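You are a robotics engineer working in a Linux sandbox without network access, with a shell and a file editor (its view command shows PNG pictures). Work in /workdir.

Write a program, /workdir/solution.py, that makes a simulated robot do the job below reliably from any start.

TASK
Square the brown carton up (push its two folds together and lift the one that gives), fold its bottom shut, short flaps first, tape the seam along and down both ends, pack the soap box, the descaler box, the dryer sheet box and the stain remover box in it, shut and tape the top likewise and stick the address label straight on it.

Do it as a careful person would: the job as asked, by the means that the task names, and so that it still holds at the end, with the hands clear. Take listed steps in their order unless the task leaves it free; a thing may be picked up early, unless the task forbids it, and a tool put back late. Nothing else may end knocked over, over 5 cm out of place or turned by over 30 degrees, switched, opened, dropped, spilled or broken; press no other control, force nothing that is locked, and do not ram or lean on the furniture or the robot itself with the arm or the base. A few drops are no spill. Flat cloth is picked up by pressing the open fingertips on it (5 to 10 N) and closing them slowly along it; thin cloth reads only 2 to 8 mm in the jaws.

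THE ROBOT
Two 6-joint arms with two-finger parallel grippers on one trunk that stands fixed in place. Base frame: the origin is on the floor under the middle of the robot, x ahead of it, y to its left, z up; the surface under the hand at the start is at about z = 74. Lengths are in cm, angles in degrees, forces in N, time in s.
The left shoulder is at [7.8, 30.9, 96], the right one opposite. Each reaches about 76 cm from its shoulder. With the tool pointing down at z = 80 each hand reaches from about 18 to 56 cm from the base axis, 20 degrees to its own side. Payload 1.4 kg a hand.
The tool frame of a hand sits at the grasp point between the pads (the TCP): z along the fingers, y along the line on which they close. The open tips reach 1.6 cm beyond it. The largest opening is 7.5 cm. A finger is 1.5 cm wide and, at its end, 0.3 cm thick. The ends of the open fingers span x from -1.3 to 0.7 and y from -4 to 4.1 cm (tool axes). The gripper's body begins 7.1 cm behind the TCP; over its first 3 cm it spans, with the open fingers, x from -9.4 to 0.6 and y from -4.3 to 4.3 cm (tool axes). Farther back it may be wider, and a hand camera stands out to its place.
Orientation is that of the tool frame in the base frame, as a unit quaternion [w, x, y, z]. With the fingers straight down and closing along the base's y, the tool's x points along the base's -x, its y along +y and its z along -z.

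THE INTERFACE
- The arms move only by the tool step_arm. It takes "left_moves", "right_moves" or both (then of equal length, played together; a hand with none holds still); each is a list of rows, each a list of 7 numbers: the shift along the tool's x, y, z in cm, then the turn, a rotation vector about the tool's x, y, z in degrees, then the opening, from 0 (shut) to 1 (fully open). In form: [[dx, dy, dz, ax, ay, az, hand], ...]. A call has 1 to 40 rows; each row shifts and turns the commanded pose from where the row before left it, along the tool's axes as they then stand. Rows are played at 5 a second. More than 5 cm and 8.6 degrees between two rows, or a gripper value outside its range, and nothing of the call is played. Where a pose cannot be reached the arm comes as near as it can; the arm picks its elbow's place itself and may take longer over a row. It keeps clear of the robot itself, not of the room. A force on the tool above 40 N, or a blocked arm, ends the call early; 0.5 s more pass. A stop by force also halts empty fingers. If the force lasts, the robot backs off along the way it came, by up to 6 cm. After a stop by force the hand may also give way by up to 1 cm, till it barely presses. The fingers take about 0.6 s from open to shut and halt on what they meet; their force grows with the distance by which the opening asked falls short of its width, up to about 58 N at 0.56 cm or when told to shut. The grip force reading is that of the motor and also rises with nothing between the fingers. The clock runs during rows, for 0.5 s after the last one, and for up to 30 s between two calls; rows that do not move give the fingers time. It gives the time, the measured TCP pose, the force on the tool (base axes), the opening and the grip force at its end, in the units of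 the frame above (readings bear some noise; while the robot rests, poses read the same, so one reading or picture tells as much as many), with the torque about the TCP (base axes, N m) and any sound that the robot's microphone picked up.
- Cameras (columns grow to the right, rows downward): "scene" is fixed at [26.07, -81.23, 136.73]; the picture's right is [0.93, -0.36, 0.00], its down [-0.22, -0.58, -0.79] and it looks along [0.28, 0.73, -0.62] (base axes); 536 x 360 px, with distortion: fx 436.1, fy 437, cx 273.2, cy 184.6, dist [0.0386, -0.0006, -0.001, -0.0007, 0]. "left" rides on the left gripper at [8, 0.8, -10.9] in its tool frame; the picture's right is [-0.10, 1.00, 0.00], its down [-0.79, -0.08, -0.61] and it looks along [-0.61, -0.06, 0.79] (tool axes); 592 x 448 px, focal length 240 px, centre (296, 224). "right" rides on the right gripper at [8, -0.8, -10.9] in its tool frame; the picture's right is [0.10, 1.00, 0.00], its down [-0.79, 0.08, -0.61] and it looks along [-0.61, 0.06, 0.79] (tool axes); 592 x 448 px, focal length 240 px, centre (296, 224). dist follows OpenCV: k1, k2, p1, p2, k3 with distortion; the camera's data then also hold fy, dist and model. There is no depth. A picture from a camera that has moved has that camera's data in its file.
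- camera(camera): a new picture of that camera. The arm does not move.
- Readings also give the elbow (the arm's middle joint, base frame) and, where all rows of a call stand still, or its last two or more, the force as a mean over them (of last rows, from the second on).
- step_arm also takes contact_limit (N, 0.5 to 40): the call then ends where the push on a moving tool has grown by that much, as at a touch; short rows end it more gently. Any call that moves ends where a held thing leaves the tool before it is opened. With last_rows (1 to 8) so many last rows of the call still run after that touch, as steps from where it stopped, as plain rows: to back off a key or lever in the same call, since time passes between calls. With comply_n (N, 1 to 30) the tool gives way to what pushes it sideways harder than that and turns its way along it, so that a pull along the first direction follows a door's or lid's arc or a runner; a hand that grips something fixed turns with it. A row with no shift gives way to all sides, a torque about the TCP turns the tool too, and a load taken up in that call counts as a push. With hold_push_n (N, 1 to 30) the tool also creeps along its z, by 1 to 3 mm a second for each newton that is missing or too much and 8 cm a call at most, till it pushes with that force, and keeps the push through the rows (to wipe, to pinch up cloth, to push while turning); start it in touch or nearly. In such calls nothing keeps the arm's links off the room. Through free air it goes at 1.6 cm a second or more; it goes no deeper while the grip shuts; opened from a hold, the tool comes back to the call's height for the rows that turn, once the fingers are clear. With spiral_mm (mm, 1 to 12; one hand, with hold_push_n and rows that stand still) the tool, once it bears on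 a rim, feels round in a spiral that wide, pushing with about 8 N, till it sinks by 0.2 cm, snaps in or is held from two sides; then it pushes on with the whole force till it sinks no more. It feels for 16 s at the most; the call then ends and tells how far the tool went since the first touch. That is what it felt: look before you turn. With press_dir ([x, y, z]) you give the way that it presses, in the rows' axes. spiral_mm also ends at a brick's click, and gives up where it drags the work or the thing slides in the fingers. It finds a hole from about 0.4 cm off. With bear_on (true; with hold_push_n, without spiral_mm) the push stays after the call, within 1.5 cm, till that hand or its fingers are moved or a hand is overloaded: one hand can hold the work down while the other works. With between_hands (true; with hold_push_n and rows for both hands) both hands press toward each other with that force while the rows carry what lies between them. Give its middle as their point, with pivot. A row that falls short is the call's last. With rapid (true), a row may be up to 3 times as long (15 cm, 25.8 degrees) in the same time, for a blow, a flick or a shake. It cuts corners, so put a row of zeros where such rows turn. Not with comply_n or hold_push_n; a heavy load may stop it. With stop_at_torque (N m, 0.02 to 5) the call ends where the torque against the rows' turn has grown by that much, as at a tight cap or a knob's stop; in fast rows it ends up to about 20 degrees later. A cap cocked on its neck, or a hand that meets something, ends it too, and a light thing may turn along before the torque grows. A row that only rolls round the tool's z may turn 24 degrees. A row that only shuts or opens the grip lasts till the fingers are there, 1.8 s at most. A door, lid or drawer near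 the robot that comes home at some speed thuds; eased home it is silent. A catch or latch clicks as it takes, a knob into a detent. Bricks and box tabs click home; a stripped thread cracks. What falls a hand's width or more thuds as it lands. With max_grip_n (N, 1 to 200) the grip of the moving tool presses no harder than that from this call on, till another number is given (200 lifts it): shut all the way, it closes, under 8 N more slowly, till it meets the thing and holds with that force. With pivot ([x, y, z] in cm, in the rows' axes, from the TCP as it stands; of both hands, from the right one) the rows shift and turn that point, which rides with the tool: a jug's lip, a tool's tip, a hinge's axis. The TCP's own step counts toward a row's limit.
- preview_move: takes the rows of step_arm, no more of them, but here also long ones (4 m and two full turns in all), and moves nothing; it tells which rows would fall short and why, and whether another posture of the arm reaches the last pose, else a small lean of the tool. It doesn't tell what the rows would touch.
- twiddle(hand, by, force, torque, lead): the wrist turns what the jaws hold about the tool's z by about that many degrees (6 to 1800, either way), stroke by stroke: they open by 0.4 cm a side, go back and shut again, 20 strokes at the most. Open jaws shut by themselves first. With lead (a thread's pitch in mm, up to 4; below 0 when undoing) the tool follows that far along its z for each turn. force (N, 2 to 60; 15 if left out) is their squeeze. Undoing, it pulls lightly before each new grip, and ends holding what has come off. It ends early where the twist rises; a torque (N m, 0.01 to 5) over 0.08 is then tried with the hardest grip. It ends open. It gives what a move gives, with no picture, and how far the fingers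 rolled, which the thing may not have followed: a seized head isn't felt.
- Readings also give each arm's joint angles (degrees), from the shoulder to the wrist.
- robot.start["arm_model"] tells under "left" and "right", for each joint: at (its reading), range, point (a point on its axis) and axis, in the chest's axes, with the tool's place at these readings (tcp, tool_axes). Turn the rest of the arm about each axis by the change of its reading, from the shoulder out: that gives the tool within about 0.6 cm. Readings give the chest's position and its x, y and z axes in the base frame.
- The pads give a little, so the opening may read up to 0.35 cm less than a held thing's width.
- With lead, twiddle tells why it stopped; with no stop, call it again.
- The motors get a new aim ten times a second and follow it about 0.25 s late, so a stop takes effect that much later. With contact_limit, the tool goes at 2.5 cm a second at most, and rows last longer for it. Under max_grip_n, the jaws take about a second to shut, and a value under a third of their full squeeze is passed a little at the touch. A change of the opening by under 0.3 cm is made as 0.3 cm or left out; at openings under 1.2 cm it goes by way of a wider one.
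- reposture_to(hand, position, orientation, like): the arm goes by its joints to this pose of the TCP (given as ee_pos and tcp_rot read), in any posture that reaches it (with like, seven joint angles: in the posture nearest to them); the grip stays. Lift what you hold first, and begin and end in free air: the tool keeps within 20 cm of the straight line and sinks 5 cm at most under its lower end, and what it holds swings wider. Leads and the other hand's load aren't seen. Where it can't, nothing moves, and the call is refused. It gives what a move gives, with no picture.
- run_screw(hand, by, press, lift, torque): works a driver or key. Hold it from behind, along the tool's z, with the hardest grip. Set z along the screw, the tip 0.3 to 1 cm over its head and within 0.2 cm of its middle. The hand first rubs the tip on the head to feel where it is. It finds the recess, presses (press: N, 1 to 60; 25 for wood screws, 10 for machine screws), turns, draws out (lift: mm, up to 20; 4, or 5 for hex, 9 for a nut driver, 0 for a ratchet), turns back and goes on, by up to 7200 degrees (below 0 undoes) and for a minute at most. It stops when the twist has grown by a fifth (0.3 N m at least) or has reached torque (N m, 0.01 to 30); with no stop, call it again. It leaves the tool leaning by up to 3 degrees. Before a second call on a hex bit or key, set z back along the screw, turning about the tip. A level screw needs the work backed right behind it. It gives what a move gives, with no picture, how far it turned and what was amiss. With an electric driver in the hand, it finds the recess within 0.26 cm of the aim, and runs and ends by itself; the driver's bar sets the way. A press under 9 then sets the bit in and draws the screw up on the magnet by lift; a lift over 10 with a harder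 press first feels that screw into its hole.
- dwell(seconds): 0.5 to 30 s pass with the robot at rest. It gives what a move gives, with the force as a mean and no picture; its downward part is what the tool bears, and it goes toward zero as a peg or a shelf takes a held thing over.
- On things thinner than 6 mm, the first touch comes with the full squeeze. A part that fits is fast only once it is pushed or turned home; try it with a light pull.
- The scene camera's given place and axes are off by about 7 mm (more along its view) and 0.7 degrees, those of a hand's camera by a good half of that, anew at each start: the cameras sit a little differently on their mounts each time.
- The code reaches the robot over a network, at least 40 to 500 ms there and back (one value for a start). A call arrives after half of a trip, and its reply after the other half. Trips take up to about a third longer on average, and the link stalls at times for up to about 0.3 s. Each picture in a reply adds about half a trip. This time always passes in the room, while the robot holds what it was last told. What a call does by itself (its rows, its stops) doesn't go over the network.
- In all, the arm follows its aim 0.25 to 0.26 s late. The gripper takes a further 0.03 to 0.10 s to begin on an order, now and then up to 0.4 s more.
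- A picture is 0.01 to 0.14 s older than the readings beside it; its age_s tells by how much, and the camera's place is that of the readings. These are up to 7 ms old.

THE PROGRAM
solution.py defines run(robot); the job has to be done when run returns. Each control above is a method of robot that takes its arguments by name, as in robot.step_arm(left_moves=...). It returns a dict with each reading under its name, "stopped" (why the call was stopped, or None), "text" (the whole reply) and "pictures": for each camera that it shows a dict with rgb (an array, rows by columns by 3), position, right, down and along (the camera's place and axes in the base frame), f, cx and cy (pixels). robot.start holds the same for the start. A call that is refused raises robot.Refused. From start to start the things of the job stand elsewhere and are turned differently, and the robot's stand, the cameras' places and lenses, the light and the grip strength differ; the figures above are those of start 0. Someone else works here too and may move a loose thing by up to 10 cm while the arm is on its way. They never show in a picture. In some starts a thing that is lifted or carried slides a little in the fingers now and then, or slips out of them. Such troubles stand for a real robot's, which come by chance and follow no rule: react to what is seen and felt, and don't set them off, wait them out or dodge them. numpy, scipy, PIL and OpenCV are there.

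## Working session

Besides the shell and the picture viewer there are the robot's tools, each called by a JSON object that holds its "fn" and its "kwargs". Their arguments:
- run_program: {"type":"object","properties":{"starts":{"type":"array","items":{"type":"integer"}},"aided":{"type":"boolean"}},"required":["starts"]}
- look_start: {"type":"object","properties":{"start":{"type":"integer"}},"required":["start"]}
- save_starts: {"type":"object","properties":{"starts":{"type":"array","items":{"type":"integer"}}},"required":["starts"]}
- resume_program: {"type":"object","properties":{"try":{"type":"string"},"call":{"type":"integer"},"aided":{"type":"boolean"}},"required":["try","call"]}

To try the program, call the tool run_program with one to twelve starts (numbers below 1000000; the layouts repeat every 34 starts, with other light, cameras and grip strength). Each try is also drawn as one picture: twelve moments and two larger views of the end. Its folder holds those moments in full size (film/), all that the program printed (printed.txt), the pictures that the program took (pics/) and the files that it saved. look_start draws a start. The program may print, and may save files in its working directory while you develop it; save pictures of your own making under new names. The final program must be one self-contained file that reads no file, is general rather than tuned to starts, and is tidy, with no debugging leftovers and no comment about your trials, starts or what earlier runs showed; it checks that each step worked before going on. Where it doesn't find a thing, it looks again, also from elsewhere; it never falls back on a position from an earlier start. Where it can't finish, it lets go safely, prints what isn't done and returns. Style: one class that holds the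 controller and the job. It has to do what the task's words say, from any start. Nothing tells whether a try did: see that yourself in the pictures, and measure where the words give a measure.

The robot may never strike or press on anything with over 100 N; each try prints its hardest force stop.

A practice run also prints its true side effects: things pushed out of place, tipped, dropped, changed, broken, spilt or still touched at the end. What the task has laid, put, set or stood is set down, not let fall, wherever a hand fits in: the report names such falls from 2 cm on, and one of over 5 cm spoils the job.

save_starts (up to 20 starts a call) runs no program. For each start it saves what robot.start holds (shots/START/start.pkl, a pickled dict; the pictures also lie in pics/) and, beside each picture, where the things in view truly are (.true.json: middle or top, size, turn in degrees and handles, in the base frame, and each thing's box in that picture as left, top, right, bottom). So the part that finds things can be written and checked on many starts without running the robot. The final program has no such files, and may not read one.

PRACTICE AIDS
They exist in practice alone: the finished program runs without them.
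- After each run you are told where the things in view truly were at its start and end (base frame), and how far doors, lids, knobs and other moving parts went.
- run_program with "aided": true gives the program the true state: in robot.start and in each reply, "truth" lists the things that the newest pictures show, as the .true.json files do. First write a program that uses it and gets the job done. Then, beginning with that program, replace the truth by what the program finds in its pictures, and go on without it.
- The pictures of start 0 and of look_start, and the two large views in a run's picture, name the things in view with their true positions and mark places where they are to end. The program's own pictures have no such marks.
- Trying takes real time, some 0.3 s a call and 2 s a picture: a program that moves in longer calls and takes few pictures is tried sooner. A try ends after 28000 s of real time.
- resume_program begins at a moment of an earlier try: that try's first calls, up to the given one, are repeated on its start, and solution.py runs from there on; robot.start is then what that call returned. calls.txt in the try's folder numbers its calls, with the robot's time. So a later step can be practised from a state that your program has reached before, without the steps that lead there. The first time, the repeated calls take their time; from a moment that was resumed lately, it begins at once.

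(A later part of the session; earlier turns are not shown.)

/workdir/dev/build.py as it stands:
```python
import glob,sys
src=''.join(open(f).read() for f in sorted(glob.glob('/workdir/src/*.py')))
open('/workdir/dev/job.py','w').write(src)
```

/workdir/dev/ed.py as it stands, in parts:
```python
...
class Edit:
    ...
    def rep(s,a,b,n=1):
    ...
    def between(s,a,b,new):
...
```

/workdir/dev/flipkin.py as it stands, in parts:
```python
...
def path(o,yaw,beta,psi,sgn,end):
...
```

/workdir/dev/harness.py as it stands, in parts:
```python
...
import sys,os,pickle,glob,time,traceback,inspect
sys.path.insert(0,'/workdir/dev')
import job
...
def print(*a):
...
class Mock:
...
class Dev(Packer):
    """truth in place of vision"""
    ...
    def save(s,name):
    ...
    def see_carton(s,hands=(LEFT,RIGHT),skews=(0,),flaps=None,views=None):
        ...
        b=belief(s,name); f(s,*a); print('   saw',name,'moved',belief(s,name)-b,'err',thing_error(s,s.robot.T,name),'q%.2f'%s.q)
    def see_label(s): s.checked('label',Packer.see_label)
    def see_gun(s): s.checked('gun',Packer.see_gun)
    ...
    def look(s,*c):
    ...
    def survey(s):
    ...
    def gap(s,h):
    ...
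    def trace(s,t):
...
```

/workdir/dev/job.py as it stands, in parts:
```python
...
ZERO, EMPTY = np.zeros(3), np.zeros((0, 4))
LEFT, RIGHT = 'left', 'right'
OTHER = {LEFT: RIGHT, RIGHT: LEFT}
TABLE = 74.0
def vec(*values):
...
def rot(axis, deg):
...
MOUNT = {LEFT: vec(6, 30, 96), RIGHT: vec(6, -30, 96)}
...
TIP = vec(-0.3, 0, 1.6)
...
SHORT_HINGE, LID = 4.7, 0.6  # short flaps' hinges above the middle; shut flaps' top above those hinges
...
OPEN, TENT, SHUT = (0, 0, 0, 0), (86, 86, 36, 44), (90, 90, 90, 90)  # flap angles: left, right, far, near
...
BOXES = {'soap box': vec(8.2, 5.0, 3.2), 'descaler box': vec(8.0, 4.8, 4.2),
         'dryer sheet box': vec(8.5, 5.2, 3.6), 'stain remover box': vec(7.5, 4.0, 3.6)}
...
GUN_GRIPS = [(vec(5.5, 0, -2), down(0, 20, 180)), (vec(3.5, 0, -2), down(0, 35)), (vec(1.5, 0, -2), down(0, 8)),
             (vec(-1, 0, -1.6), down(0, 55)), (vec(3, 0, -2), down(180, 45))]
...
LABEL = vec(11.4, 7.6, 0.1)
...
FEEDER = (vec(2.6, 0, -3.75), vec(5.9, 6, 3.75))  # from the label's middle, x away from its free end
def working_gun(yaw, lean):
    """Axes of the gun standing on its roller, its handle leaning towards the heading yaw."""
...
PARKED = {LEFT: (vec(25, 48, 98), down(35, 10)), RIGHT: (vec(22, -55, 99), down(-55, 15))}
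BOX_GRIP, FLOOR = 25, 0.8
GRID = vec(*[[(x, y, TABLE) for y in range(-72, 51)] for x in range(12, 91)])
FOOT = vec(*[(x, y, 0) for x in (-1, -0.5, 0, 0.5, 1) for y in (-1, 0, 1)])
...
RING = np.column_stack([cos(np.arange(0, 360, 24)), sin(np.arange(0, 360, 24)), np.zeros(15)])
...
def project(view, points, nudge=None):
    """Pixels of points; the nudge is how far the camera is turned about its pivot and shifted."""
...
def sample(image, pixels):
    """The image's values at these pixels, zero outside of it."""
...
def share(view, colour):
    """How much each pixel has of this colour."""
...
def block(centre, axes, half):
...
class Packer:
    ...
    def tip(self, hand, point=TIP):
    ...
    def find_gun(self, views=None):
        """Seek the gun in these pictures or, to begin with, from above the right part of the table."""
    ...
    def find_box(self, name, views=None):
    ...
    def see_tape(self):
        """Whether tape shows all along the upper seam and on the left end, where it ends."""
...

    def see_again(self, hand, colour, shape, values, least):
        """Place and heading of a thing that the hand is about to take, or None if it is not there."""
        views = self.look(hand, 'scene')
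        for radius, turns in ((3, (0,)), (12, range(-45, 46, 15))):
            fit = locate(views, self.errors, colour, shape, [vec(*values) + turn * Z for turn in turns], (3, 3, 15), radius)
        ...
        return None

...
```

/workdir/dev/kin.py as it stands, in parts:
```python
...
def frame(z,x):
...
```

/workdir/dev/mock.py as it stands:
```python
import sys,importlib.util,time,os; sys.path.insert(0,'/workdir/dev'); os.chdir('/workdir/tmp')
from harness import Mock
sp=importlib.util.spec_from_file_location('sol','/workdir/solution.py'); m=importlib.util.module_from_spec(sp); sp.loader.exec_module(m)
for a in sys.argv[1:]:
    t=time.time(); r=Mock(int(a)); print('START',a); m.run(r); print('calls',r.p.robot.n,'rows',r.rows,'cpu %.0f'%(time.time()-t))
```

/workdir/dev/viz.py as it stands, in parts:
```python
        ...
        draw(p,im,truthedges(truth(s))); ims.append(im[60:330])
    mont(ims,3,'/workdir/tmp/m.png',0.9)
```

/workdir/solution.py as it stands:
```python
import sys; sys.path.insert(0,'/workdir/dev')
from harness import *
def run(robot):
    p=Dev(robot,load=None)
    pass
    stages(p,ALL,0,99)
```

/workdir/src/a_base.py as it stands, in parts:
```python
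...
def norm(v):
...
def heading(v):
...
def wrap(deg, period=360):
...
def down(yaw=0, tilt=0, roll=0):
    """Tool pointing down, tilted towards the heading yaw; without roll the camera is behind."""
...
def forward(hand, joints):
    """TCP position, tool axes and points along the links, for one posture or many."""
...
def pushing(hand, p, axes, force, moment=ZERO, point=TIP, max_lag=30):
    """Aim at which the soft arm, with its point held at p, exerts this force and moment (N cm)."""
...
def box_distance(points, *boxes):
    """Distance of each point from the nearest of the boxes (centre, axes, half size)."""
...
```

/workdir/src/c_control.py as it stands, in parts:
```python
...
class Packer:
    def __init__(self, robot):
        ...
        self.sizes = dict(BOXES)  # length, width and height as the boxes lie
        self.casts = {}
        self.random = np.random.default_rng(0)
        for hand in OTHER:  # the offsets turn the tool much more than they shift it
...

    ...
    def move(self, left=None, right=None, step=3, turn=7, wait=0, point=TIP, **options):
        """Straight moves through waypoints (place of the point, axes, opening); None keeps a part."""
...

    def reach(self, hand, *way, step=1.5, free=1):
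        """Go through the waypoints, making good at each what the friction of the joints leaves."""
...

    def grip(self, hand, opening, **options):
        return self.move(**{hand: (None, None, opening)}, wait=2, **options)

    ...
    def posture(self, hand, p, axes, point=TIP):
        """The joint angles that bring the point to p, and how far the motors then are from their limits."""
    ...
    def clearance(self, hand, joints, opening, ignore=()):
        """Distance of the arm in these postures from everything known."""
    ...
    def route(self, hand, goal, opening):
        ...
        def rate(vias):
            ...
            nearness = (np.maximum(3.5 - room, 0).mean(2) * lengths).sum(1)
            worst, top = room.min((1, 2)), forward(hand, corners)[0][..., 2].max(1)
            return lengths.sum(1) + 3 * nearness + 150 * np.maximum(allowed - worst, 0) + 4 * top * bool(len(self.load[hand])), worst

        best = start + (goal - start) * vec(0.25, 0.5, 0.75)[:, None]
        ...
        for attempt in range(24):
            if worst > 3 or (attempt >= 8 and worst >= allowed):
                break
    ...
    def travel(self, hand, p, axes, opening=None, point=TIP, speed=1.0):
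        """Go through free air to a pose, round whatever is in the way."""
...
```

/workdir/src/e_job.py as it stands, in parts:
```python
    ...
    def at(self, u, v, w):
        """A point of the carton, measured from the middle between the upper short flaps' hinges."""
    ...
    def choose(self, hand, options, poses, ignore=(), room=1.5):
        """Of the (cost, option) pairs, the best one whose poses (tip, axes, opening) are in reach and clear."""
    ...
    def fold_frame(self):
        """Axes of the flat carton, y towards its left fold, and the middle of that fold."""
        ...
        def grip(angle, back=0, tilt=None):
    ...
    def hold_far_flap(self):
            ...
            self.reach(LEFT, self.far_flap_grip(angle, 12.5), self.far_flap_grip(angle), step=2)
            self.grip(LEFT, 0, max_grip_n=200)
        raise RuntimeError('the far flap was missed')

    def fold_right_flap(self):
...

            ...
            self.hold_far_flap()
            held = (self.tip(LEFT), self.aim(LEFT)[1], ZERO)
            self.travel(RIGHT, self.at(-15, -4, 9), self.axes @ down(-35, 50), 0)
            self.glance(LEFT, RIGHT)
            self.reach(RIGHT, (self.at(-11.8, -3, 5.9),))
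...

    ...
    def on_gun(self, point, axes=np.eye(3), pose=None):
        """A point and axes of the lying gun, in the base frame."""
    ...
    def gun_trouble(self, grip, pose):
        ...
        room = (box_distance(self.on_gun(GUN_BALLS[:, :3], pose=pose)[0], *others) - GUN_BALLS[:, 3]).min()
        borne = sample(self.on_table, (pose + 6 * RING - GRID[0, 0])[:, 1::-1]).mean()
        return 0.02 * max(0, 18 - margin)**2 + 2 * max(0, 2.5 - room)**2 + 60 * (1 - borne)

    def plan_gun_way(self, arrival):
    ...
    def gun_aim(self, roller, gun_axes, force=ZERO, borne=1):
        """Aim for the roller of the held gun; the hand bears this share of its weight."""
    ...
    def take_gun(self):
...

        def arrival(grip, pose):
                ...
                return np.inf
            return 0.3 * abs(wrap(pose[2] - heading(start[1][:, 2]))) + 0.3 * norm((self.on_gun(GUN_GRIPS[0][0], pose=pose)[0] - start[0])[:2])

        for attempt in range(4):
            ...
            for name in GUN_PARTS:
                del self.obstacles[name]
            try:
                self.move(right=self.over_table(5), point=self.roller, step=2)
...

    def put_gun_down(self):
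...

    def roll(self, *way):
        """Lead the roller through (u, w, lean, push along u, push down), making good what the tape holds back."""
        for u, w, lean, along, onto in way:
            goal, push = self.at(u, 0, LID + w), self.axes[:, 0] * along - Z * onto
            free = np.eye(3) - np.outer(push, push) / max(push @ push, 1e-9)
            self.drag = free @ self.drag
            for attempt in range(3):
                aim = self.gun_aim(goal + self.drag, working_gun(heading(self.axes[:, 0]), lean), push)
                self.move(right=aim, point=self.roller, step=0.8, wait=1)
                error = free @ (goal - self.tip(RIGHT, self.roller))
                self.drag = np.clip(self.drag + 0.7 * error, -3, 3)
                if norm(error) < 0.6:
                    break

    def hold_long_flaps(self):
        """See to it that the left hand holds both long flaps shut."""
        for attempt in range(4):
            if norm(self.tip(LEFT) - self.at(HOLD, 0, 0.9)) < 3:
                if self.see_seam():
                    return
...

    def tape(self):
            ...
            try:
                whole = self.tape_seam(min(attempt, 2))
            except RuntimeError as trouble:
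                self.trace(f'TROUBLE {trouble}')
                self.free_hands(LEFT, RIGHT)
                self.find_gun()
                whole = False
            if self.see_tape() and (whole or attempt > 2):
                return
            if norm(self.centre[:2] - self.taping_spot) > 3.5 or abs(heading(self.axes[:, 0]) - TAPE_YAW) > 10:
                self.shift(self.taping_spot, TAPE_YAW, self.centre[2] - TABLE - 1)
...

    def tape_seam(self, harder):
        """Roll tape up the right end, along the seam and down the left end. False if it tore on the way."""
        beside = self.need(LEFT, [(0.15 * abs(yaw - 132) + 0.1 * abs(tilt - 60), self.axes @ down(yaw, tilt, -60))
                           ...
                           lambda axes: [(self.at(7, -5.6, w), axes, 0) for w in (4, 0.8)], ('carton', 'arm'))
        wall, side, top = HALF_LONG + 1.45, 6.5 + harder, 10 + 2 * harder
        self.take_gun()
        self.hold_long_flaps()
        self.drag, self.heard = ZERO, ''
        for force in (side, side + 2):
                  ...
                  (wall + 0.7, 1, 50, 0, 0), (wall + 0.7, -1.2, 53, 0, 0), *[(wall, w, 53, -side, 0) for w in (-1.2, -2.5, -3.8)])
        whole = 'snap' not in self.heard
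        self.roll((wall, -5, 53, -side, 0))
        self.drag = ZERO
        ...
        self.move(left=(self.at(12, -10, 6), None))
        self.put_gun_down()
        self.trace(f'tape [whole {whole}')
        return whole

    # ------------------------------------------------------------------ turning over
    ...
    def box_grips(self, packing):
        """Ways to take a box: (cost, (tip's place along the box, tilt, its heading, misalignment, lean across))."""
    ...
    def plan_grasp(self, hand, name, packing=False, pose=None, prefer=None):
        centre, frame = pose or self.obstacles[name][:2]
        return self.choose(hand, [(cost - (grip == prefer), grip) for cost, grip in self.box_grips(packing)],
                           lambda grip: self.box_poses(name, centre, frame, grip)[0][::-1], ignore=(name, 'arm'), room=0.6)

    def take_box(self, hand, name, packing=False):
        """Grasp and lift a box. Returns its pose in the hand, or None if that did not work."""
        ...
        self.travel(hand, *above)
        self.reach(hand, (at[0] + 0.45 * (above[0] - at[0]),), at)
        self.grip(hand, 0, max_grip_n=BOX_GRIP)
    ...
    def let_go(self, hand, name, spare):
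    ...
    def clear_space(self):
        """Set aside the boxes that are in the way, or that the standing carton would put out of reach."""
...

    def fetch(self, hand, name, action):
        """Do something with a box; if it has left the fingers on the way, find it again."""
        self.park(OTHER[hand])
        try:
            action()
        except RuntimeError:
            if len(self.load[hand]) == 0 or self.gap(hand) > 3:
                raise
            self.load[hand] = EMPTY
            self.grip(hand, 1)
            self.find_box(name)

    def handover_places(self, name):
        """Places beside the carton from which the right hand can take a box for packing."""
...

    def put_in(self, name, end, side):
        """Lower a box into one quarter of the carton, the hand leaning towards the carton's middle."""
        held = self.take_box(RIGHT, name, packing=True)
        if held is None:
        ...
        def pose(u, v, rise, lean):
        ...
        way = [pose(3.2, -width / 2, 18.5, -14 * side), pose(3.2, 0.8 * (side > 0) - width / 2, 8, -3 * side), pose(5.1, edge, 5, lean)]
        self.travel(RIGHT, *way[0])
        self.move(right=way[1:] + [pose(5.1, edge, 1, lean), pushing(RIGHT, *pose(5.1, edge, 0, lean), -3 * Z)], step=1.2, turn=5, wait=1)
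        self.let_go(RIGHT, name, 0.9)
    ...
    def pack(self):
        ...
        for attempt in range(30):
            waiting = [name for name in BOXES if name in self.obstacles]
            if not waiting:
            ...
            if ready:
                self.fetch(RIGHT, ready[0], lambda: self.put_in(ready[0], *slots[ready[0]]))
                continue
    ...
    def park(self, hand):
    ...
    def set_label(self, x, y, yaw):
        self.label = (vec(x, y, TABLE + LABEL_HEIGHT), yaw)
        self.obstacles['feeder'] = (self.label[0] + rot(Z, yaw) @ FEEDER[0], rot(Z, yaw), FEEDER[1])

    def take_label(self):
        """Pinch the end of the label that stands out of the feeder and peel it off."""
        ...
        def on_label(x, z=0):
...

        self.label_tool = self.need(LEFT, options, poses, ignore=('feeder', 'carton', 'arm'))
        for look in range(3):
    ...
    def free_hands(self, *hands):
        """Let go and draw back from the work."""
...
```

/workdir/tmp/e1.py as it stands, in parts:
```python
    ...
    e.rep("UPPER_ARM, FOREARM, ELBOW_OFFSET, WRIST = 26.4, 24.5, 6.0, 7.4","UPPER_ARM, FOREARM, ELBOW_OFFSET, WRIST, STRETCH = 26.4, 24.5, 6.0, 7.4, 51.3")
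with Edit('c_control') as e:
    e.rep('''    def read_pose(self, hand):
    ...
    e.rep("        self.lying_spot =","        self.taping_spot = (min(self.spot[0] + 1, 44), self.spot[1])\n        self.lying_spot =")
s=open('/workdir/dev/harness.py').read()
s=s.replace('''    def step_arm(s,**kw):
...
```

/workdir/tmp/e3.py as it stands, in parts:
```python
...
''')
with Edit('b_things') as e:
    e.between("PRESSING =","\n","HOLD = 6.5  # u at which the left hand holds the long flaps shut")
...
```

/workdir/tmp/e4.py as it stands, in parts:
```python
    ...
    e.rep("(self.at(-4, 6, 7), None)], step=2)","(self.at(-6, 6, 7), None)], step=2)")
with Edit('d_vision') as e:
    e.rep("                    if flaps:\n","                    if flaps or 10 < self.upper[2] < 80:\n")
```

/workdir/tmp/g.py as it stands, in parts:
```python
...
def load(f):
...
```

```bash
cd /workdir && sed -n 1,75p src/b_vision.py
```

```text
# Colours as (hue, its spread, least saturation) of the logarithms of red and of blue over green.
COLOURS = {'carton': (-55, 19, 0.25), 'tape': (-58, 16, 0.75), 'gun': (-8, 17, 0.5), 'table': (145, 30, 0.12),
           'soap box': (-84, 11, 0.35), 'descaler box': (143, 25, 0.42),
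           'dryer sheet box': (30, 20, 0.22), 'stain remover box': (-152, 25, 0.25)}
COMPANIONS = {'label': 'feeder', 'gun': 'tape'}  # the colour that goes with a thing's own
DISC = cv2.getStructuringElement(cv2.MORPH_ELLIPSE, (5, 5))
TABLE_TINT = vec(-0.16, 0.11)
CORNERS = vec(*[(x, y, z) for x in (-1, 1) for y in (-1, 1) for z in (-1, 1)])
RING = np.column_stack([cos(np.arange(0, 360, 24)), sin(np.arange(0, 360, 24)), np.zeros(15)])
FINGER = vec((0.6, 0, 1.6), (-1, 0, 1.6), (-1, 0.3, 1.6), (0.6, 0, -7.1), (0.6, 3, -5.8), (0.6, 3, -7.1), (-9, 0, -6.3))
PALM = vec(-4.4, 0, -10) + CORNERS * vec(5, 4.6, 3.3)


def ramp(value, middle, width):
    return np.clip((value - middle) / width + 0.5, 0, 1)


def project(view, points, nudge=None):
    """Pixels of points; the nudge is how far the camera is turned about its pivot and shifted."""
    nudge = view.nudge if nudge is None else nudge
    local = ((points - view.pivot - nudge[3:]) @ spin(nudge[:3]) + view.pivot - view.position) @ view.axes
    xy = local[..., :2] / np.maximum(local[..., 2:], 0.5)
    return xy * (1 + view.bulge * np.minimum((xy**2).sum(-1, keepdims=True), 1)) * view.focal + view.middle


def sample(image, pixels):
    """The image's values at these pixels, zero outside of it."""
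    flat = np.clip(pixels, -9, 2000).reshape(-1, 1, 2).astype(np.float32)
    parts = [cv2.remap(image, flat[i:i + 30000], None, cv2.INTER_LINEAR) for i in range(0, len(flat), 30000)]
    return np.concatenate(parts or [np.zeros(0)]).reshape(pixels.shape[:-1])


def cover(view, solids):
    """Mask of what these convex solids hide."""
    mask = np.zeros(view.light.shape, np.float32)
    for solid in solids:
        hull = cv2.convexHull(project(view, solid).astype(np.float32))
        cv2.fillConvexPoly(mask, np.round(hull * 8).astype(np.int32), 1, shift=3)
    return mask


def share(view, colour):
    """How much each pixel has of this colour."""
    if colour == 'label':
        return ramp(view.light - view.level, 0.1, 0.3) * (1 - ramp(view.saturation, 0.15, 0.06))
    if colour == 'feeder':
        return 1 - ramp(view.light - view.level, -0.6, 0.3)
    hue, spread, least = COLOURS[colour]
    return ramp(view.saturation, least, 0.35 * least) * (1 - ramp(np.abs(wrap(view.hue - hue)), spread, 8))


def in_sight(view, colour):
    """Where in the picture neither the robot nor the carton hides things of this colour."""
    return view.open if colour == 'carton' else view.open * view.past_carton


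def evidence(view, colour):
    """Picture that is 1 on things of this colour, -1 on others and 0 where it cannot be told."""
    if colour not in view.evidence:
        own, coloured = share(view, colour), ramp(view.saturation, 0.27, 0.1)
        other = np.maximum(coloured, share(view, 'table'))
        if colour not in BOXES:
            other = np.maximum(other, ramp(view.light, 4.4, 0.2))
        if colour == 'table':
            own = own * (1 - share(view, 'descaler box')) * (1 - share(view, 'feeder'))
        telling = (own - other * (1 - own)) * ramp(view.light, 2.6, 0.3) if colour in COLOURS else 2 * own - 1
        if colour in BOXES:  # they have white bands and lettering
            telling = (telling + 0.7 * (1 - other) * (1 - own) * ramp(view.light - view.level, -1, 0.3)).astype(np.float32)
            telling = cv2.morphologyEx(cv2.morphologyEx(telling, cv2.MORPH_CLOSE, DISC), cv2.MORPH_OPEN, DISC)
        view.evidence[colour] = (telling * in_sight(view, colour)).astype(np.float32)
    return view.evidence[colour]
```

```bash
cd /workdir && cat > tmp/e2.py <<'EOF'
import sys; sys.path.insert(0,'/workdir/dev')
from ed import Edit
with Edit('b_things') as e:
    e.rep("BOX_GRIP, FLOOR = 25, 0.8","BOX_GRIP, FLOOR = 25, 0.8\nQUARTERS = [(1, -1), (1, 1), (-1, -1), (-1, 1)]  # of the carton's floor, by the signs of u and v")
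with Edit('c_control') as e:
    e.rep("        self.casts = {}\n","        self.misses = dict.fromkeys(BOXES, 0)\n        self.filled = dict.fromkeys(QUARTERS, 0)\n        self.casts = {}\n")
    e.between("    def reach(self","    def grip(self",'''    def reach(self, hand, *way, step=1.5, free=1, within=np.inf):
        """Go through the waypoints, making good at each what the friction of the joints leaves. False if held back."""
        lag = ZERO
        for p, *rest in way:
            for attempt in range(3):
                self.move(**{hand: (p + lag, *rest)}, step=step, turn=4.5 * step, wait=1)
                error = (p - self.tip(hand)) * free
                if norm(error) < 0.5:
                    break
                lag = np.clip(lag + 0.8 * error, -3, 3)
            if norm(error) > within:
                return False
        return True

''')
    e.rep('''            worst, top = room.min((1, 2)), forward(hand, corners)[0][..., 2].max(1)
            return lengths.sum(1) + 3 * nearness + 150 * np.maximum(allowed - worst, 0) + 4 * top * bool(len(self.load[hand])), worst
''','''            cost, worst = lengths.sum(1) + 3 * nearness, room.min((1, 2))
            if len(self.load[hand]):  # what is held is carried low
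                tcp, axes, _ = forward(hand, samples[:, :, 1::2].reshape(len(vias), -1, 6))
                middle = tcp + axes @ self.load[hand][:, :3].mean(0)
                cost += ((middle[:, 1:, 2] - TABLE) * (norm(np.diff(middle, axis=1)) + np.repeat(lengths, 6, 1)[:, 1:] / 20)).sum(1) / 4
            return cost + 300 * np.maximum(allowed - worst, 0), worst
''')
    e.rep("            if worst > 3 or (attempt >= 8 and worst >= allowed):","            if (worst > 3 and not len(self.load[hand])) or (attempt >= 8 and worst >= allowed):")
with Edit('d_vision') as e:
    e.rep('''    def see_again(self''','''    def see_inside(self, name):
        """The share of each quarter of the carton's floor that this box covers, as seen from above."""
        view, shares = self.look(RIGHT)[0], []
        for end, side in QUARTERS:
            pixels = project(view, vec(*[self.at(end * u, side * v, -5.5) for u in np.arange(0.5, 10) for v in np.arange(0.5, 7)]))
            shares.append(sample(np.float32(share(view, name)), pixels).sum() / max(20, sample(view.open, pixels).sum()))
        self.trace(f'inside {name} {np.round(vec(*shares) * 100)}')
        return shares

    def see_again(self''')
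with Edit('e_job') as e:
    # the far flap leans out of the right flap's way
    e.rep('''            held = (self.tip(LEFT), self.aim(LEFT)[1], ZERO)
            self.travel(RIGHT, self.at(-15, -4, 9), self.axes @ down(-35, 50), 0)
''','''            outward = rot(self.axes[:, 0], 4 - 2 * (not attempt))  # the far flap leans out of the way, more at each attempt
            held = (self.tip(LEFT) + outward @ (4 * Z) - 4 * Z, outward @ self.aim(LEFT)[1], ZERO)
            self.travel(RIGHT, self.at(-15, -4, 9), self.axes @ down(-35, 50), 0)
''')
    e.between("    def roll(self","    def hold_long_flaps",'''    def roll(self, *way):
        """Lead the roller through (u, w, lean, push along u, push down), making good what the tape holds back
        and what the gun and the carton give under the push."""
        for u, w, lean, along, onto in way:
            goal, push = self.at(u, 0, LID + w), self.axes[:, 0] * along - Z * onto
            normal = push / norm(push) if norm(push) > 3 else ZERO
            self.drag, self.give = self.drag - normal * (self.drag @ normal), self.give * norm(normal)
            for attempt in range(3):
                aim = self.gun_aim(goal + self.drag + self.give * normal, working_gun(heading(self.axes[:, 0]), lean), push)
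                self.move(right=aim, point=self.roller, step=0.8, wait=1)
                error = goal - self.tip(RIGHT, self.roller)
                before, self.give = self.give, np.clip(-error @ normal, 0, 1.5)
                error = (error - normal * (error @ normal)) * (1 - bool(push.any()) * (not normal.any()) * np.abs(push) / max(norm(push), 1))
                self.drag = np.clip(self.drag + 0.7 * error, -3, 3)
                self.trace(f'give {self.give:.1f}')
                if norm(error) < 0.6 and self.give < before + 0.5:
                    break

''')
    e.rep("        self.drag, self.heard = ZERO, ''","        self.drag, self.give, self.heard = ZERO, 0, ''")
    e.rep("6.5 + harder, 10 + 2 * harder","6.5 + harder, 11 + 1.5 * harder")
    e.rep('''        self.obstacles['feeder'] = (self.label[0] + rot(Z, yaw) @ FEEDER[0], rot(Z, yaw), FEEDER[1])
''','''        self.obstacles['feeder'] = (self.label[0] + rot(Z, yaw) @ FEEDER[0], rot(Z, yaw), FEEDER[1])
        self.obstacles['label'] = (self.label[0], rot(Z, yaw), LABEL / 2 + 0.7)
''')
    e.rep("ignore=('feeder', 'carton', 'arm'))","ignore=('feeder', 'label', 'carton', 'arm'))")
    e.rep('''        return self.choose(hand, [(cost - (grip == prefer), grip) for cost, grip in self.box_grips(packing)],
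''','''        options = self.box_grips(packing)
        chance = np.random.default_rng(self.misses[name]).random(len(options)) * 3 * (self.misses[name] > 1 and not packing)
        return self.choose(hand, [(cost + more - (grip == prefer), grip) for (cost, grip), more in zip(options, chance)],
''')
    e.between("        self.reach(hand, (at[0] + 0.45","        del self.obstacles[name]\n        self.load[hand] = np.array([[*(TIP + offset",'''        if self.reach(hand, (at[0] + 0.45 * (above[0] - at[0]),), at, within=1.2):
            self.grip(hand, 0, max_grip_n=BOX_GRIP)
            self.move(**{hand: [(at[0] + 3 * Z, None), (above[0], None)]}, step=2)
        if abs(self.gap(hand) - self.sizes[name][1]) > 0.7:
            if self.command[hand][2] == 0 and self.gap(hand) > 2.8:
                self.move(**{hand: (at[0], None)}, step=2)
            self.grip(hand, 1)
            self.move(**{hand: above[:2]}, step=2)
            self.misses[name] += 1
            self.find_box(name)
            return None
''')
    e.between("    def fetch(self","    def handover_places",'''    def fetch(self, hand, name, action):
        """Do something with a box; if it has left the fingers on the way, find it again."""
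        self.park(OTHER[hand])
        try:
            action()
        except Lost:
            self.grip(hand, 1)
            self.find_box(name)

''')
    e.between("    def put_in(self","        held = self.take_box(RIGHT, name, packing=True)",'''    def put_in(self, name):
        """Lower a box into the emptiest quarter of the carton, the hand leaning towards the carton's middle."""
        end, side = min(QUARTERS, key=lambda quarter: round(self.filled[quarter], 1))
''')
    e.between("        self.travel(RIGHT, *way[0])\n        self.move(right=way[1:] + [pose(5.1, edge, 1","            waiting = [name for name in BOXES if name in self.obstacles]",'''        with suppress(Lost):
            self.travel(RIGHT, *way[0])
            self.move(right=way[1:] + [pose(5.1, edge, 1, lean), pushing(RIGHT, *pose(5.1, edge, 0, lean), -3 * Z)], step=1.2, turn=5, wait=1)
        placed = len(self.load[RIGHT])
        self.let_go(RIGHT, name, 0.9)
        if box_distance(self.tip(RIGHT), self.obstacles['carton']) < 0:
            self.move(right=[pose for pose in way[::-1] if pose[0][2] > self.tip(RIGHT)[2]], step=1.5, turn=5)
        self.travel(RIGHT, *way[0], 1)
        shares = self.see_inside(name)
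        if placed:
            self.filled[end, side] += 1
        elif sum(shares) > 0.1:
            self.filled = {quarter: self.filled[quarter] + part for quarter, part in zip(QUARTERS, shares)}
        self.see_carton()
        if not placed and sum(shares) <= 0.1:
            self.find_box(name)

    def pack(self):
        for attempt in range(30):
''')
    e.rep("lambda: self.put_in(ready[0], *slots[ready[0]]))","lambda: self.put_in(ready[0]))")
    e.rep('''                self.free_hands(LEFT, RIGHT)
                self.find_gun()
                whole = False
''','''                self.free_hands(LEFT, RIGHT)
                whole = False
''')
    e.rep('''            try:
                whole = self.tape_seam(min(attempt, 2))
            except RuntimeError as trouble:
                self.trace(f'TROUBLE {trouble}')
                self.free_hands(LEFT, RIGHT)
                whole = False
            if self.see_tape() and (whole or attempt > 2):
                return
''','''            self.whole = False
            try:
                self.tape_seam(min(attempt, 2))
            except RuntimeError as trouble:
                self.trace(f'TROUBLE {trouble}')
                self.free_hands(LEFT, RIGHT)
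            if self.see_tape() and (self.whole or attempt > 2):
                return self.note_gun()
            self.note_gun()
''')
    e.rep('''"""Roll tape up the right end, along the seam and down the left end. False if it tore on the way."""''','''"""Roll tape up the right end, along the seam and down the left end, and note whether it stayed whole."""''')
    e.rep("        whole = 'snap' not in self.heard\n","        self.whole = 'snap' not in self.heard\n")
    e.rep('''        self.put_gun_down()
        self.trace(f'tape [whole {whole}')
        return whole
''','''        self.trace(f'tape [whole {self.whole}')
        self.put_gun_down()

    def note_gun(self):
        """If the gun has left the fingers, find it; after the last tape the job goes on without it."""
        if 'handle' not in self.obstacles:
            with suppress(RuntimeError if self.whole and self.lower == SHUT else Lost):
                self.find_gun()
''')
    e.rep('''            return 0.3 * abs(wrap(pose[2] - heading(start[1][:, 2]))) + 0.3 * norm((self.on_gun(GUN_GRIPS[0][0], pose=pose)[0] - start[0])[:2])
''','''            way = 0.3 * abs(wrap(pose[2] - heading(start[1][:, 2]))) + 0.5 * norm((self.on_gun(GUN_GRIPS[0][0], pose=pose)[0] - start[0])[:2])
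            return way + 30 * (1 - self.table_round(pose, 15))
''')
    e.rep('''        borne = sample(self.on_table, (pose + 6 * RING - GRID[0, 0])[:, 1::-1]).mean()
        return 0.02 * max(0, 18 - margin)**2 + 2 * max(0, 2.5 - room)**2 + 60 * (1 - borne)
''','''        return 0.02 * max(0, 18 - margin)**2 + 2 * max(0, 2.5 - room)**2 + 60 * (1 - self.table_round(pose, 6))

    def table_round(self, place, radius):
        """The share of a circle round this place that lies on the table."""
        return sample(self.on_table, (place + radius * RING - GRID[0, 0])[:, 1::-1]).mean()
''')
    e.rep("        self.grip(LEFT, 0, max_grip_n=200)\n        self.move(left=[(on_label(x, z)","        self.grip(LEFT, 0, max_grip_n=200)\n        del self.obstacles['label']\n        self.move(left=[(on_label(x, z)")
s=open('/workdir/dev/harness.py').read()
s=s.replace("    def see_label(s):","    def see_inside(s,name): return [0.5,0,0,0] if s.robot.mock else Packer.see_inside(s,name)\n    def see_label(s):")
open('/workdir/dev/harness.py','w').write(s)
EOF
python tmp/e2.py; grep -n "def roll(self" -A18 src/e_job.py | head -0
```

```text
(no output)
```

```bash
cd /workdir && cat > tmp/e3.py <<'EOF'
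import sys; sys.path.insert(0,'/workdir/dev')
from ed import Edit
with Edit('e_job') as e:
    e.between("    def roll(self","    def hold_long_flaps",'''    def roll(self, *way):
        """Lead the roller through (u, w, lean, push along u, push down), making good what the tape holds back
        and what the grip gives under the push."""
        for u, w, lean, along, onto in way:
            goal, push = self.at(u, 0, LID + w), self.axes[:, 0] * along - Z * onto
            free = np.eye(3) - np.outer(push, push) / max(push @ push, 1e-9)
            self.drag, self.give = free @ self.drag, self.give * (onto > 3)
            for attempt in range(3):
                aim = self.gun_aim(goal + self.drag - self.give * Z, working_gun(heading(self.axes[:, 0]), lean), push)
                self.move(right=aim, point=self.roller, step=0.8, wait=1)
                error = goal - self.tip(RIGHT, self.roller)
                before, self.give = self.give, np.clip(error[2], 0, 1.5) * (onto > 3)
                self.drag = np.clip(self.drag + 0.7 * free @ error, -3, 3)
                if onto > 3: self.trace(f'give {error[2]:.1f}')
                if norm(free @ error) < 0.6 and self.give < before + 0.5:
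                    break

''')
    e.rep('''                self.free_hands(LEFT, RIGHT)
            if self.see_tape() and (self.whole or attempt > 2):
                return self.note_gun()
            self.note_gun()
''','''                with suppress(RuntimeError):
                    self.free_hands(LEFT, RIGHT)
                with suppress(RuntimeError):
                    self.find_gun()
            if self.see_tape() and (self.whole or attempt > 2):
                return
''')
    e.between("\n    def note_gun(self):","\n    # ------------------------------------------------------------------ turning over","")
EOF
python tmp/e3.py; export OMP_NUM_THREADS=1 OPENBLAS_NUM_THREADS=1; dev/stub.sh - 11; (python dev/mock.py $(seq 0 2 33) > tmp/m0.txt 2>&1 &  python dev/mock.py $(seq 1 2 33) > tmp/m1.txt 2>&1; wait); cat tmp/m0.txt tmp/m1.txt | grep -v "gun way\|   edge\|^calls" | cut -c1-130 | tr '\n' '|' | sed 's/START/\nS/g; s/  */ /g' | cut -c1-420
```

```text
Still running in the background as job /tmp/bash_jobs.1000/d231ebf54fe3 (pid 14128).
```

```bash
cat /tmp/bash_jobs.1000/d231ebf54fe3/stdout /tmp/bash_jobs.1000/d231ebf54fe3/stderr | sed 's/chose //g; s/base \[[0-9.]*\]//g; s/plan_grasp take_box/PG/g'
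```

```text
S 0|
S 2|#142 release_gun:1467/lay_gun_down:1471/bring_gun:1492/take_gun:1 R[ 57.1 -38.5 81.8] e0.0 F0 g0.30 !!right margin 2 [-11.1 70. |
S 4| PG left cost 5.5 base [np.float64(3.55)]| PG left cost 4.5 base [np.float64(2.55)]|
S 6| need open_tube left cost 56.6 | carry bring_to_work_spot left cost 17.7 | carry bring_to_work_spot right cost 4.5 |
S 8|
S 10| PG left cost 5.5 base [np.float64(5.49)]| PG left cost 4.5 base [np.float64(4.49)]|
S 12|
S 14|#176 release_gun:1467/lay_gun_down:1471/put_gun_down:1518/tape_se R[ 54.3 -42. 81.5] e0.0 F1 g0.30 !!right margin 3 [ -2.8 73.7| PG left cost 4.6 base [np.float64(2.95)]| PG left cost 4.4 base [np.float64(2.89)]|
S 16|#165 release_gun:1467/lay_gun_down:1471/put_gun_down:1518/tape_se R[ 57. -39.2 81.5] e0.0 F2 g0.30 !!right margin 2 [ 0.9 74.1|
S 18|
S 20|
S 22|
S 24|#177 release_gun:1467/lay_gun_down:1471/put_gun_down:1518/tape_se R[ 44.3 -39.9 81.5] e0.0 F0 g0.30 !!right margin 1 [ -8.2 64.1|
S 26| move_box move_box right cost 5.2 base [np.float64(1.71)]|#23 travel:620/move_box:1751/fetch:1809/clear_space:1802 R[41.2 25.4 83.1] e0.0 F0 g0.30 !!right margin 3 [57.2 72.6 27.8 39.6 -1.|#26 move_box:1755/fetch:1809/clear_space:1802 R[41.1 25.2 85. ] e0.0 F0 g0.30 !!right margin 2 [57.2 71. 26.6 42.4 -1.8 -2.2]| moved stai r [ 63.4 -12.4] -> [41. 25.] 94 c5.2|
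S 28|#128 take_gun:1510/tape_seam:1573/tape:1554 R[ 62.3 -42.5 79.9] e3.6 F1 g0.30 !!right margin 2 [ -3. 73.5 26.6 68.4 22.|#163 travel:620/put_gun_down:1517/tape_seam:1596/tape:1554 R[ 62.3 -42.5 79.9] e3.6 F1 g0.30 !!right margin 2 [ -3. 73.5 26|#368 take_gun:1510/tape_seam:1573/tape:1554 R[ 62.3 -42.5 79.9] e3.6 F1 g0.30 !!right margin 2 [ -3. 73.5 26.6 68.4 22.|#403 travel:620/put_gun_down:1517/tape_seam:1596/ta
S 30| PG left cost 4.4 base [np.float64(3.79)]|
S 32| moved stai r [63.8 -1. ] -> [50. 10.] 80 c2.1|#176 release_gun:1467/lay_gun_down:1471/put_gun_down:1518/tape_se R[ 54.2 -40.5 81.4] e0.0 F0 g0.30 !!right margin 2 [ -1.2 74.2|
S 1|
S 3|
S 5| need take_box right cost 5.5 |
S 7|
S 9|
S 11|
S 13|
S 15| PG left cost 5.1 base [np.float64(4.76)]| PG left cost 4.1 base [np.float64(3.76)]| need open_tube right cost 5.7 |
S 17|
S 19| moved drye l [51.3 6.1] -> [44. 28.] 16 c2.4| need take_box right cost 7.2 |
S 21|
S 23| moved stai l [ 55.6 -12.2] -> [29. 22.] 32 c2.2|
S 25| move_box move_box right cost inf |FAILED clear_space there is no free place for the stain remover box|
S 27| need open_tube right cost inf |FAILED square_up the place is out of the right hand's reach|
S 29| need open_tube right cost 4.7 |
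S 31|#187 release_gun:1467/lay_gun_down:1471/put_gun_down:1518/tape_se R[ 49.6 -40.8 81.5] e0.0 F1 g0.30 !!right margin 3 [ -3.5 68.4|
S 33|
```

```bash
cd /workdir && grep -A1 "START \(6\|25\|27\|15\|29\|26\)$" tmp/m0.txt tmp/m1.txt | grep -v "^--" | cut -d: -f2- | sed 's/tmp.m..txt-//' | paste - - ; python - <<'EOF'
import sys; sys.path.insert(0,'/workdir/dev')
from harness import *
import viz
from PIL import Image
ims=[]
for n in (6,25,27):
    r=Mock(n); p=Dev(r); p.survey()
    im=np.full((400,520,3),255,np.uint8)
    def px(q): return (int((60-q[1])*3.8),int((100-q[0])*4))
    cv2.line(im,px((p.table_edge,60)),px((p.table_edge,-80)),(0,0,255),1)
    for k,(c,R,h) in p.obstacles.items():
        pts=cv2.convexHull(np.array([px(q) for q in block(c,R,h)],np.int32)); cv2.polylines(im,[pts],True,(0,0,0),1); cv2.putText(im,k[:4],px(c),0,0.4,(200,0,0))
    for h in MOUNT.values(): cv2.circle(im,px(h),6,(0,150,0),-1)
    cv2.circle(im,px(p.spot),4,(255,0,0),-1); cv2.putText(im,str(n),(5,15),0,0.5,(0,0,0)); ims.append(im)
Image.fromarray(np.hstack(ims)).save('/workdir/tmp/m.png')
EOF
```

```text
START 6	   edge 25 spot [ 41.  -17.2] gun [ 52.1 -36.7  26.5] flat [48.3 -9.3 74.5] 76
START 26	   edge 25 spot [ 41. -21.] gun [ 52.6 -54.2  12.1] flat [ 42.4 -24.   74.5] 90
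START 15	   edge 20 spot [ 41. -21.] gun [ 50.1 -51.4   4.2] flat [ 42.9 -23.9  74.5] 112
START 25	   edge 25 spot [ 41. -21.] gun [ 48.8 -58.7   8.4] flat [ 36.  -24.1  74.5] 103
START 27	   edge 30 spot [ 42. -21.] gun [ 58.4 -60.4  -1.8] flat [ 48.7 -29.6  74.5] 122
START 29	   edge 30 spot [ 42. -21.] gun [ 58.6 -50.2  10. ] flat [ 50.1 -17.8  74.5] 118
   edge 25 spot [ 41.  -17.2] gun [ 52.1 -36.7  26.5] flat [48.3 -9.3 74.5] 76
   edge 25 spot [ 41. -21.] gun [ 48.8 -58.7   8.4] flat [ 36.  -24.1  74.5] 103
   edge 30 spot [ 42. -21.] gun [ 58.4 -60.4  -1.8] flat [ 48.7 -29.6  74.5] 122
```

View /workdir/tmp/m.png

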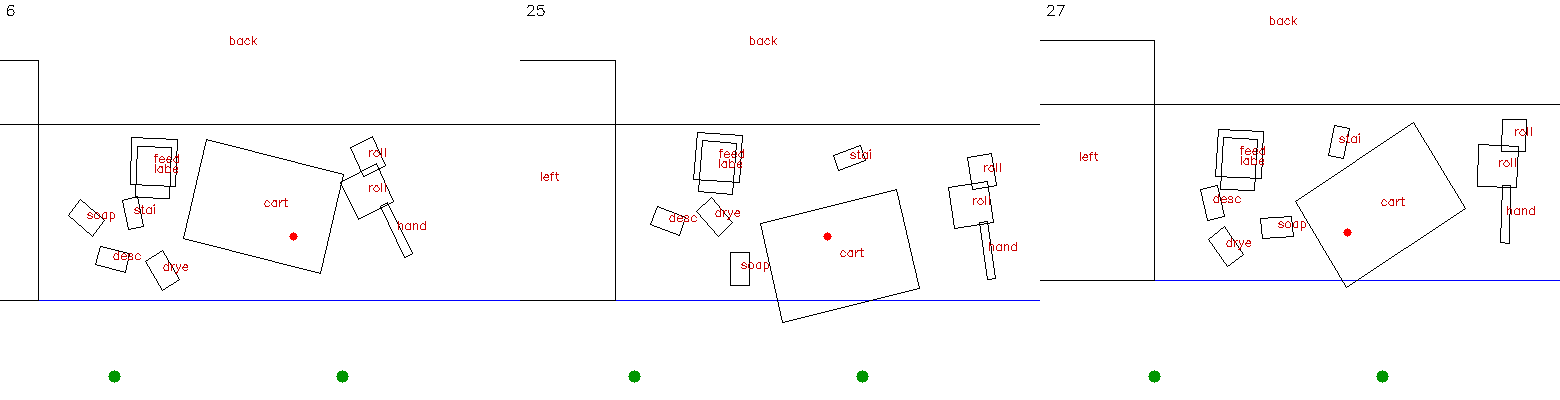

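```bash
cd /workdir && cat > tmp/l27.py <<'EOF'
import sys; sys.path.insert(0,'/workdir/dev')
from harness import *
for n in (27,29):
    r=Mock(n); p=Dev(r); p.survey(); p.clear_space(); frame,lf=p.fold_frame()
    for yaw in (0,-15,-30):
      for tilt,ahead in ((25,0),(25,16),(25,32),(15,16),(15,32)):
        tool=frame@rot(X,tilt)@down(0,ahead,-yaw)
        o=[p.posture(RIGHT,lf+frame@vec(0,y,z),tool) for y,z in ((-38,6),(-37,1),(-24,16))]
        print(n,yaw,tilt,ahead,[round(float(m)) for q,m in o],min(o,key=lambda x:x[1])[0])
    break
r=Mock(6); p=Dev(r); p.survey(); p.clear_space(); frame,lf=p.fold_frame()
for x in (0,-3):
  for tilt,ahead in ((35,0),(28,0),(35,15),(35,30),(28,30),(20,20)):
    tool=frame@rot(X,-tilt)@down(0,ahead); q,m=p.posture(LEFT,lf+frame@vec(x,1.5,0.3),tool)
    print(x,tilt,ahead,'m%.0f'%m,{k[:4]:round(float(c),1) for k in p.obstacles if k!='carton' and (c:=p.clearance(LEFT,q,0,[j for j in p.obstacles if j!=k]+['table','arm']))<2})
EOF
python tmp/l27.py | grep -v "edge\|moved"
```

```text
27 0 25 0 [-83, -74, -51] [-18.8  83.4  13.8 102.7 -15.4 -53.8]
27 0 25 16 [-60, -54, -20] [-22.7  82.4  13.8  95.2 -27.3 -54.2]
27 0 25 32 [-39, -32, 19] [-26.5  82.6  13.8  86.1 -39.7 -52.4]
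27 0 15 16 [-43, -36, 5] [-21.   80.7  13.8  87.7 -21.7 -51.6]
27 0 15 32 [-21, -14, 32] [-25.   81.   13.8  78.2 -34.4 -50.8]
27 -15 25 0 [-86, -77, -53] [-19.4  83.9  13.8 102.4 -15.2 -39.4]
27 -15 25 16 [-64, -57, -22] [-23.3  82.9  13.8  95.  -27.2 -39.8]
27 -15 25 32 [-42, -36, 18] [-27.1  83.2  13.8  85.9 -39.7 -38.2]
27 -15 15 16 [-47, -40, 3] [-21.7  81.1  13.8  87.6 -21.7 -37.3]
27 -15 15 32 [-25, -18, 30] [-25.7  81.5  13.8  78.1 -34.4 -36.6]
27 -30 25 0 [-88, -80, -54] [-20.2  84.3  13.8 102.2 -14.9 -25.2]
27 -30 25 16 [-66, -60, -23] [-24.   83.5  13.8  94.8 -27.  -25.6]
27 -30 25 32 [-45, -39, 17] [-27.8  83.9  13.8  85.8 -39.6 -24.1]
27 -30 15 16 [-49, -42, 1] [-22.5  81.5  13.8  87.4 -21.6 -23.2]
27 -30 15 32 [-28, -21, 30] [-26.4  82.1  13.8  78.1 -34.5 -22.5]
0 35 0 m-17 {'feed': -3.1, 'labe': -3.1}
0 28 0 m-16 {'feed': -2.2, 'labe': -3.0}
0 35 15 m44 {'feed': -3.0, 'labe': -3.2}
0 35 30 m57 {'drye': 1.2, 'feed': -1.4, 'labe': -2.7}
0 28 30 m64 {'drye': 1.6, 'feed': -1.2, 'labe': -3.4}
0 20 20 m54 {'feed': -1.1, 'labe': -2.1}
-3 35 0 m19 {'feed': -3.1, 'labe': -3.1}
-3 28 0 m21 {'feed': -2.2, 'labe': -2.9}
-3 35 15 m54 {'feed': -1.9, 'labe': -3.2}
-3 35 30 m57 {'drye': 0.1, 'feed': -1.3, 'labe': -2.1}
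-3 28 30 m64 {'drye': 0.5, 'feed': -0.3, 'labe': -1.2}
-3 20 20 m66 {'feed': 0.2, 'labe': -1.8}
```

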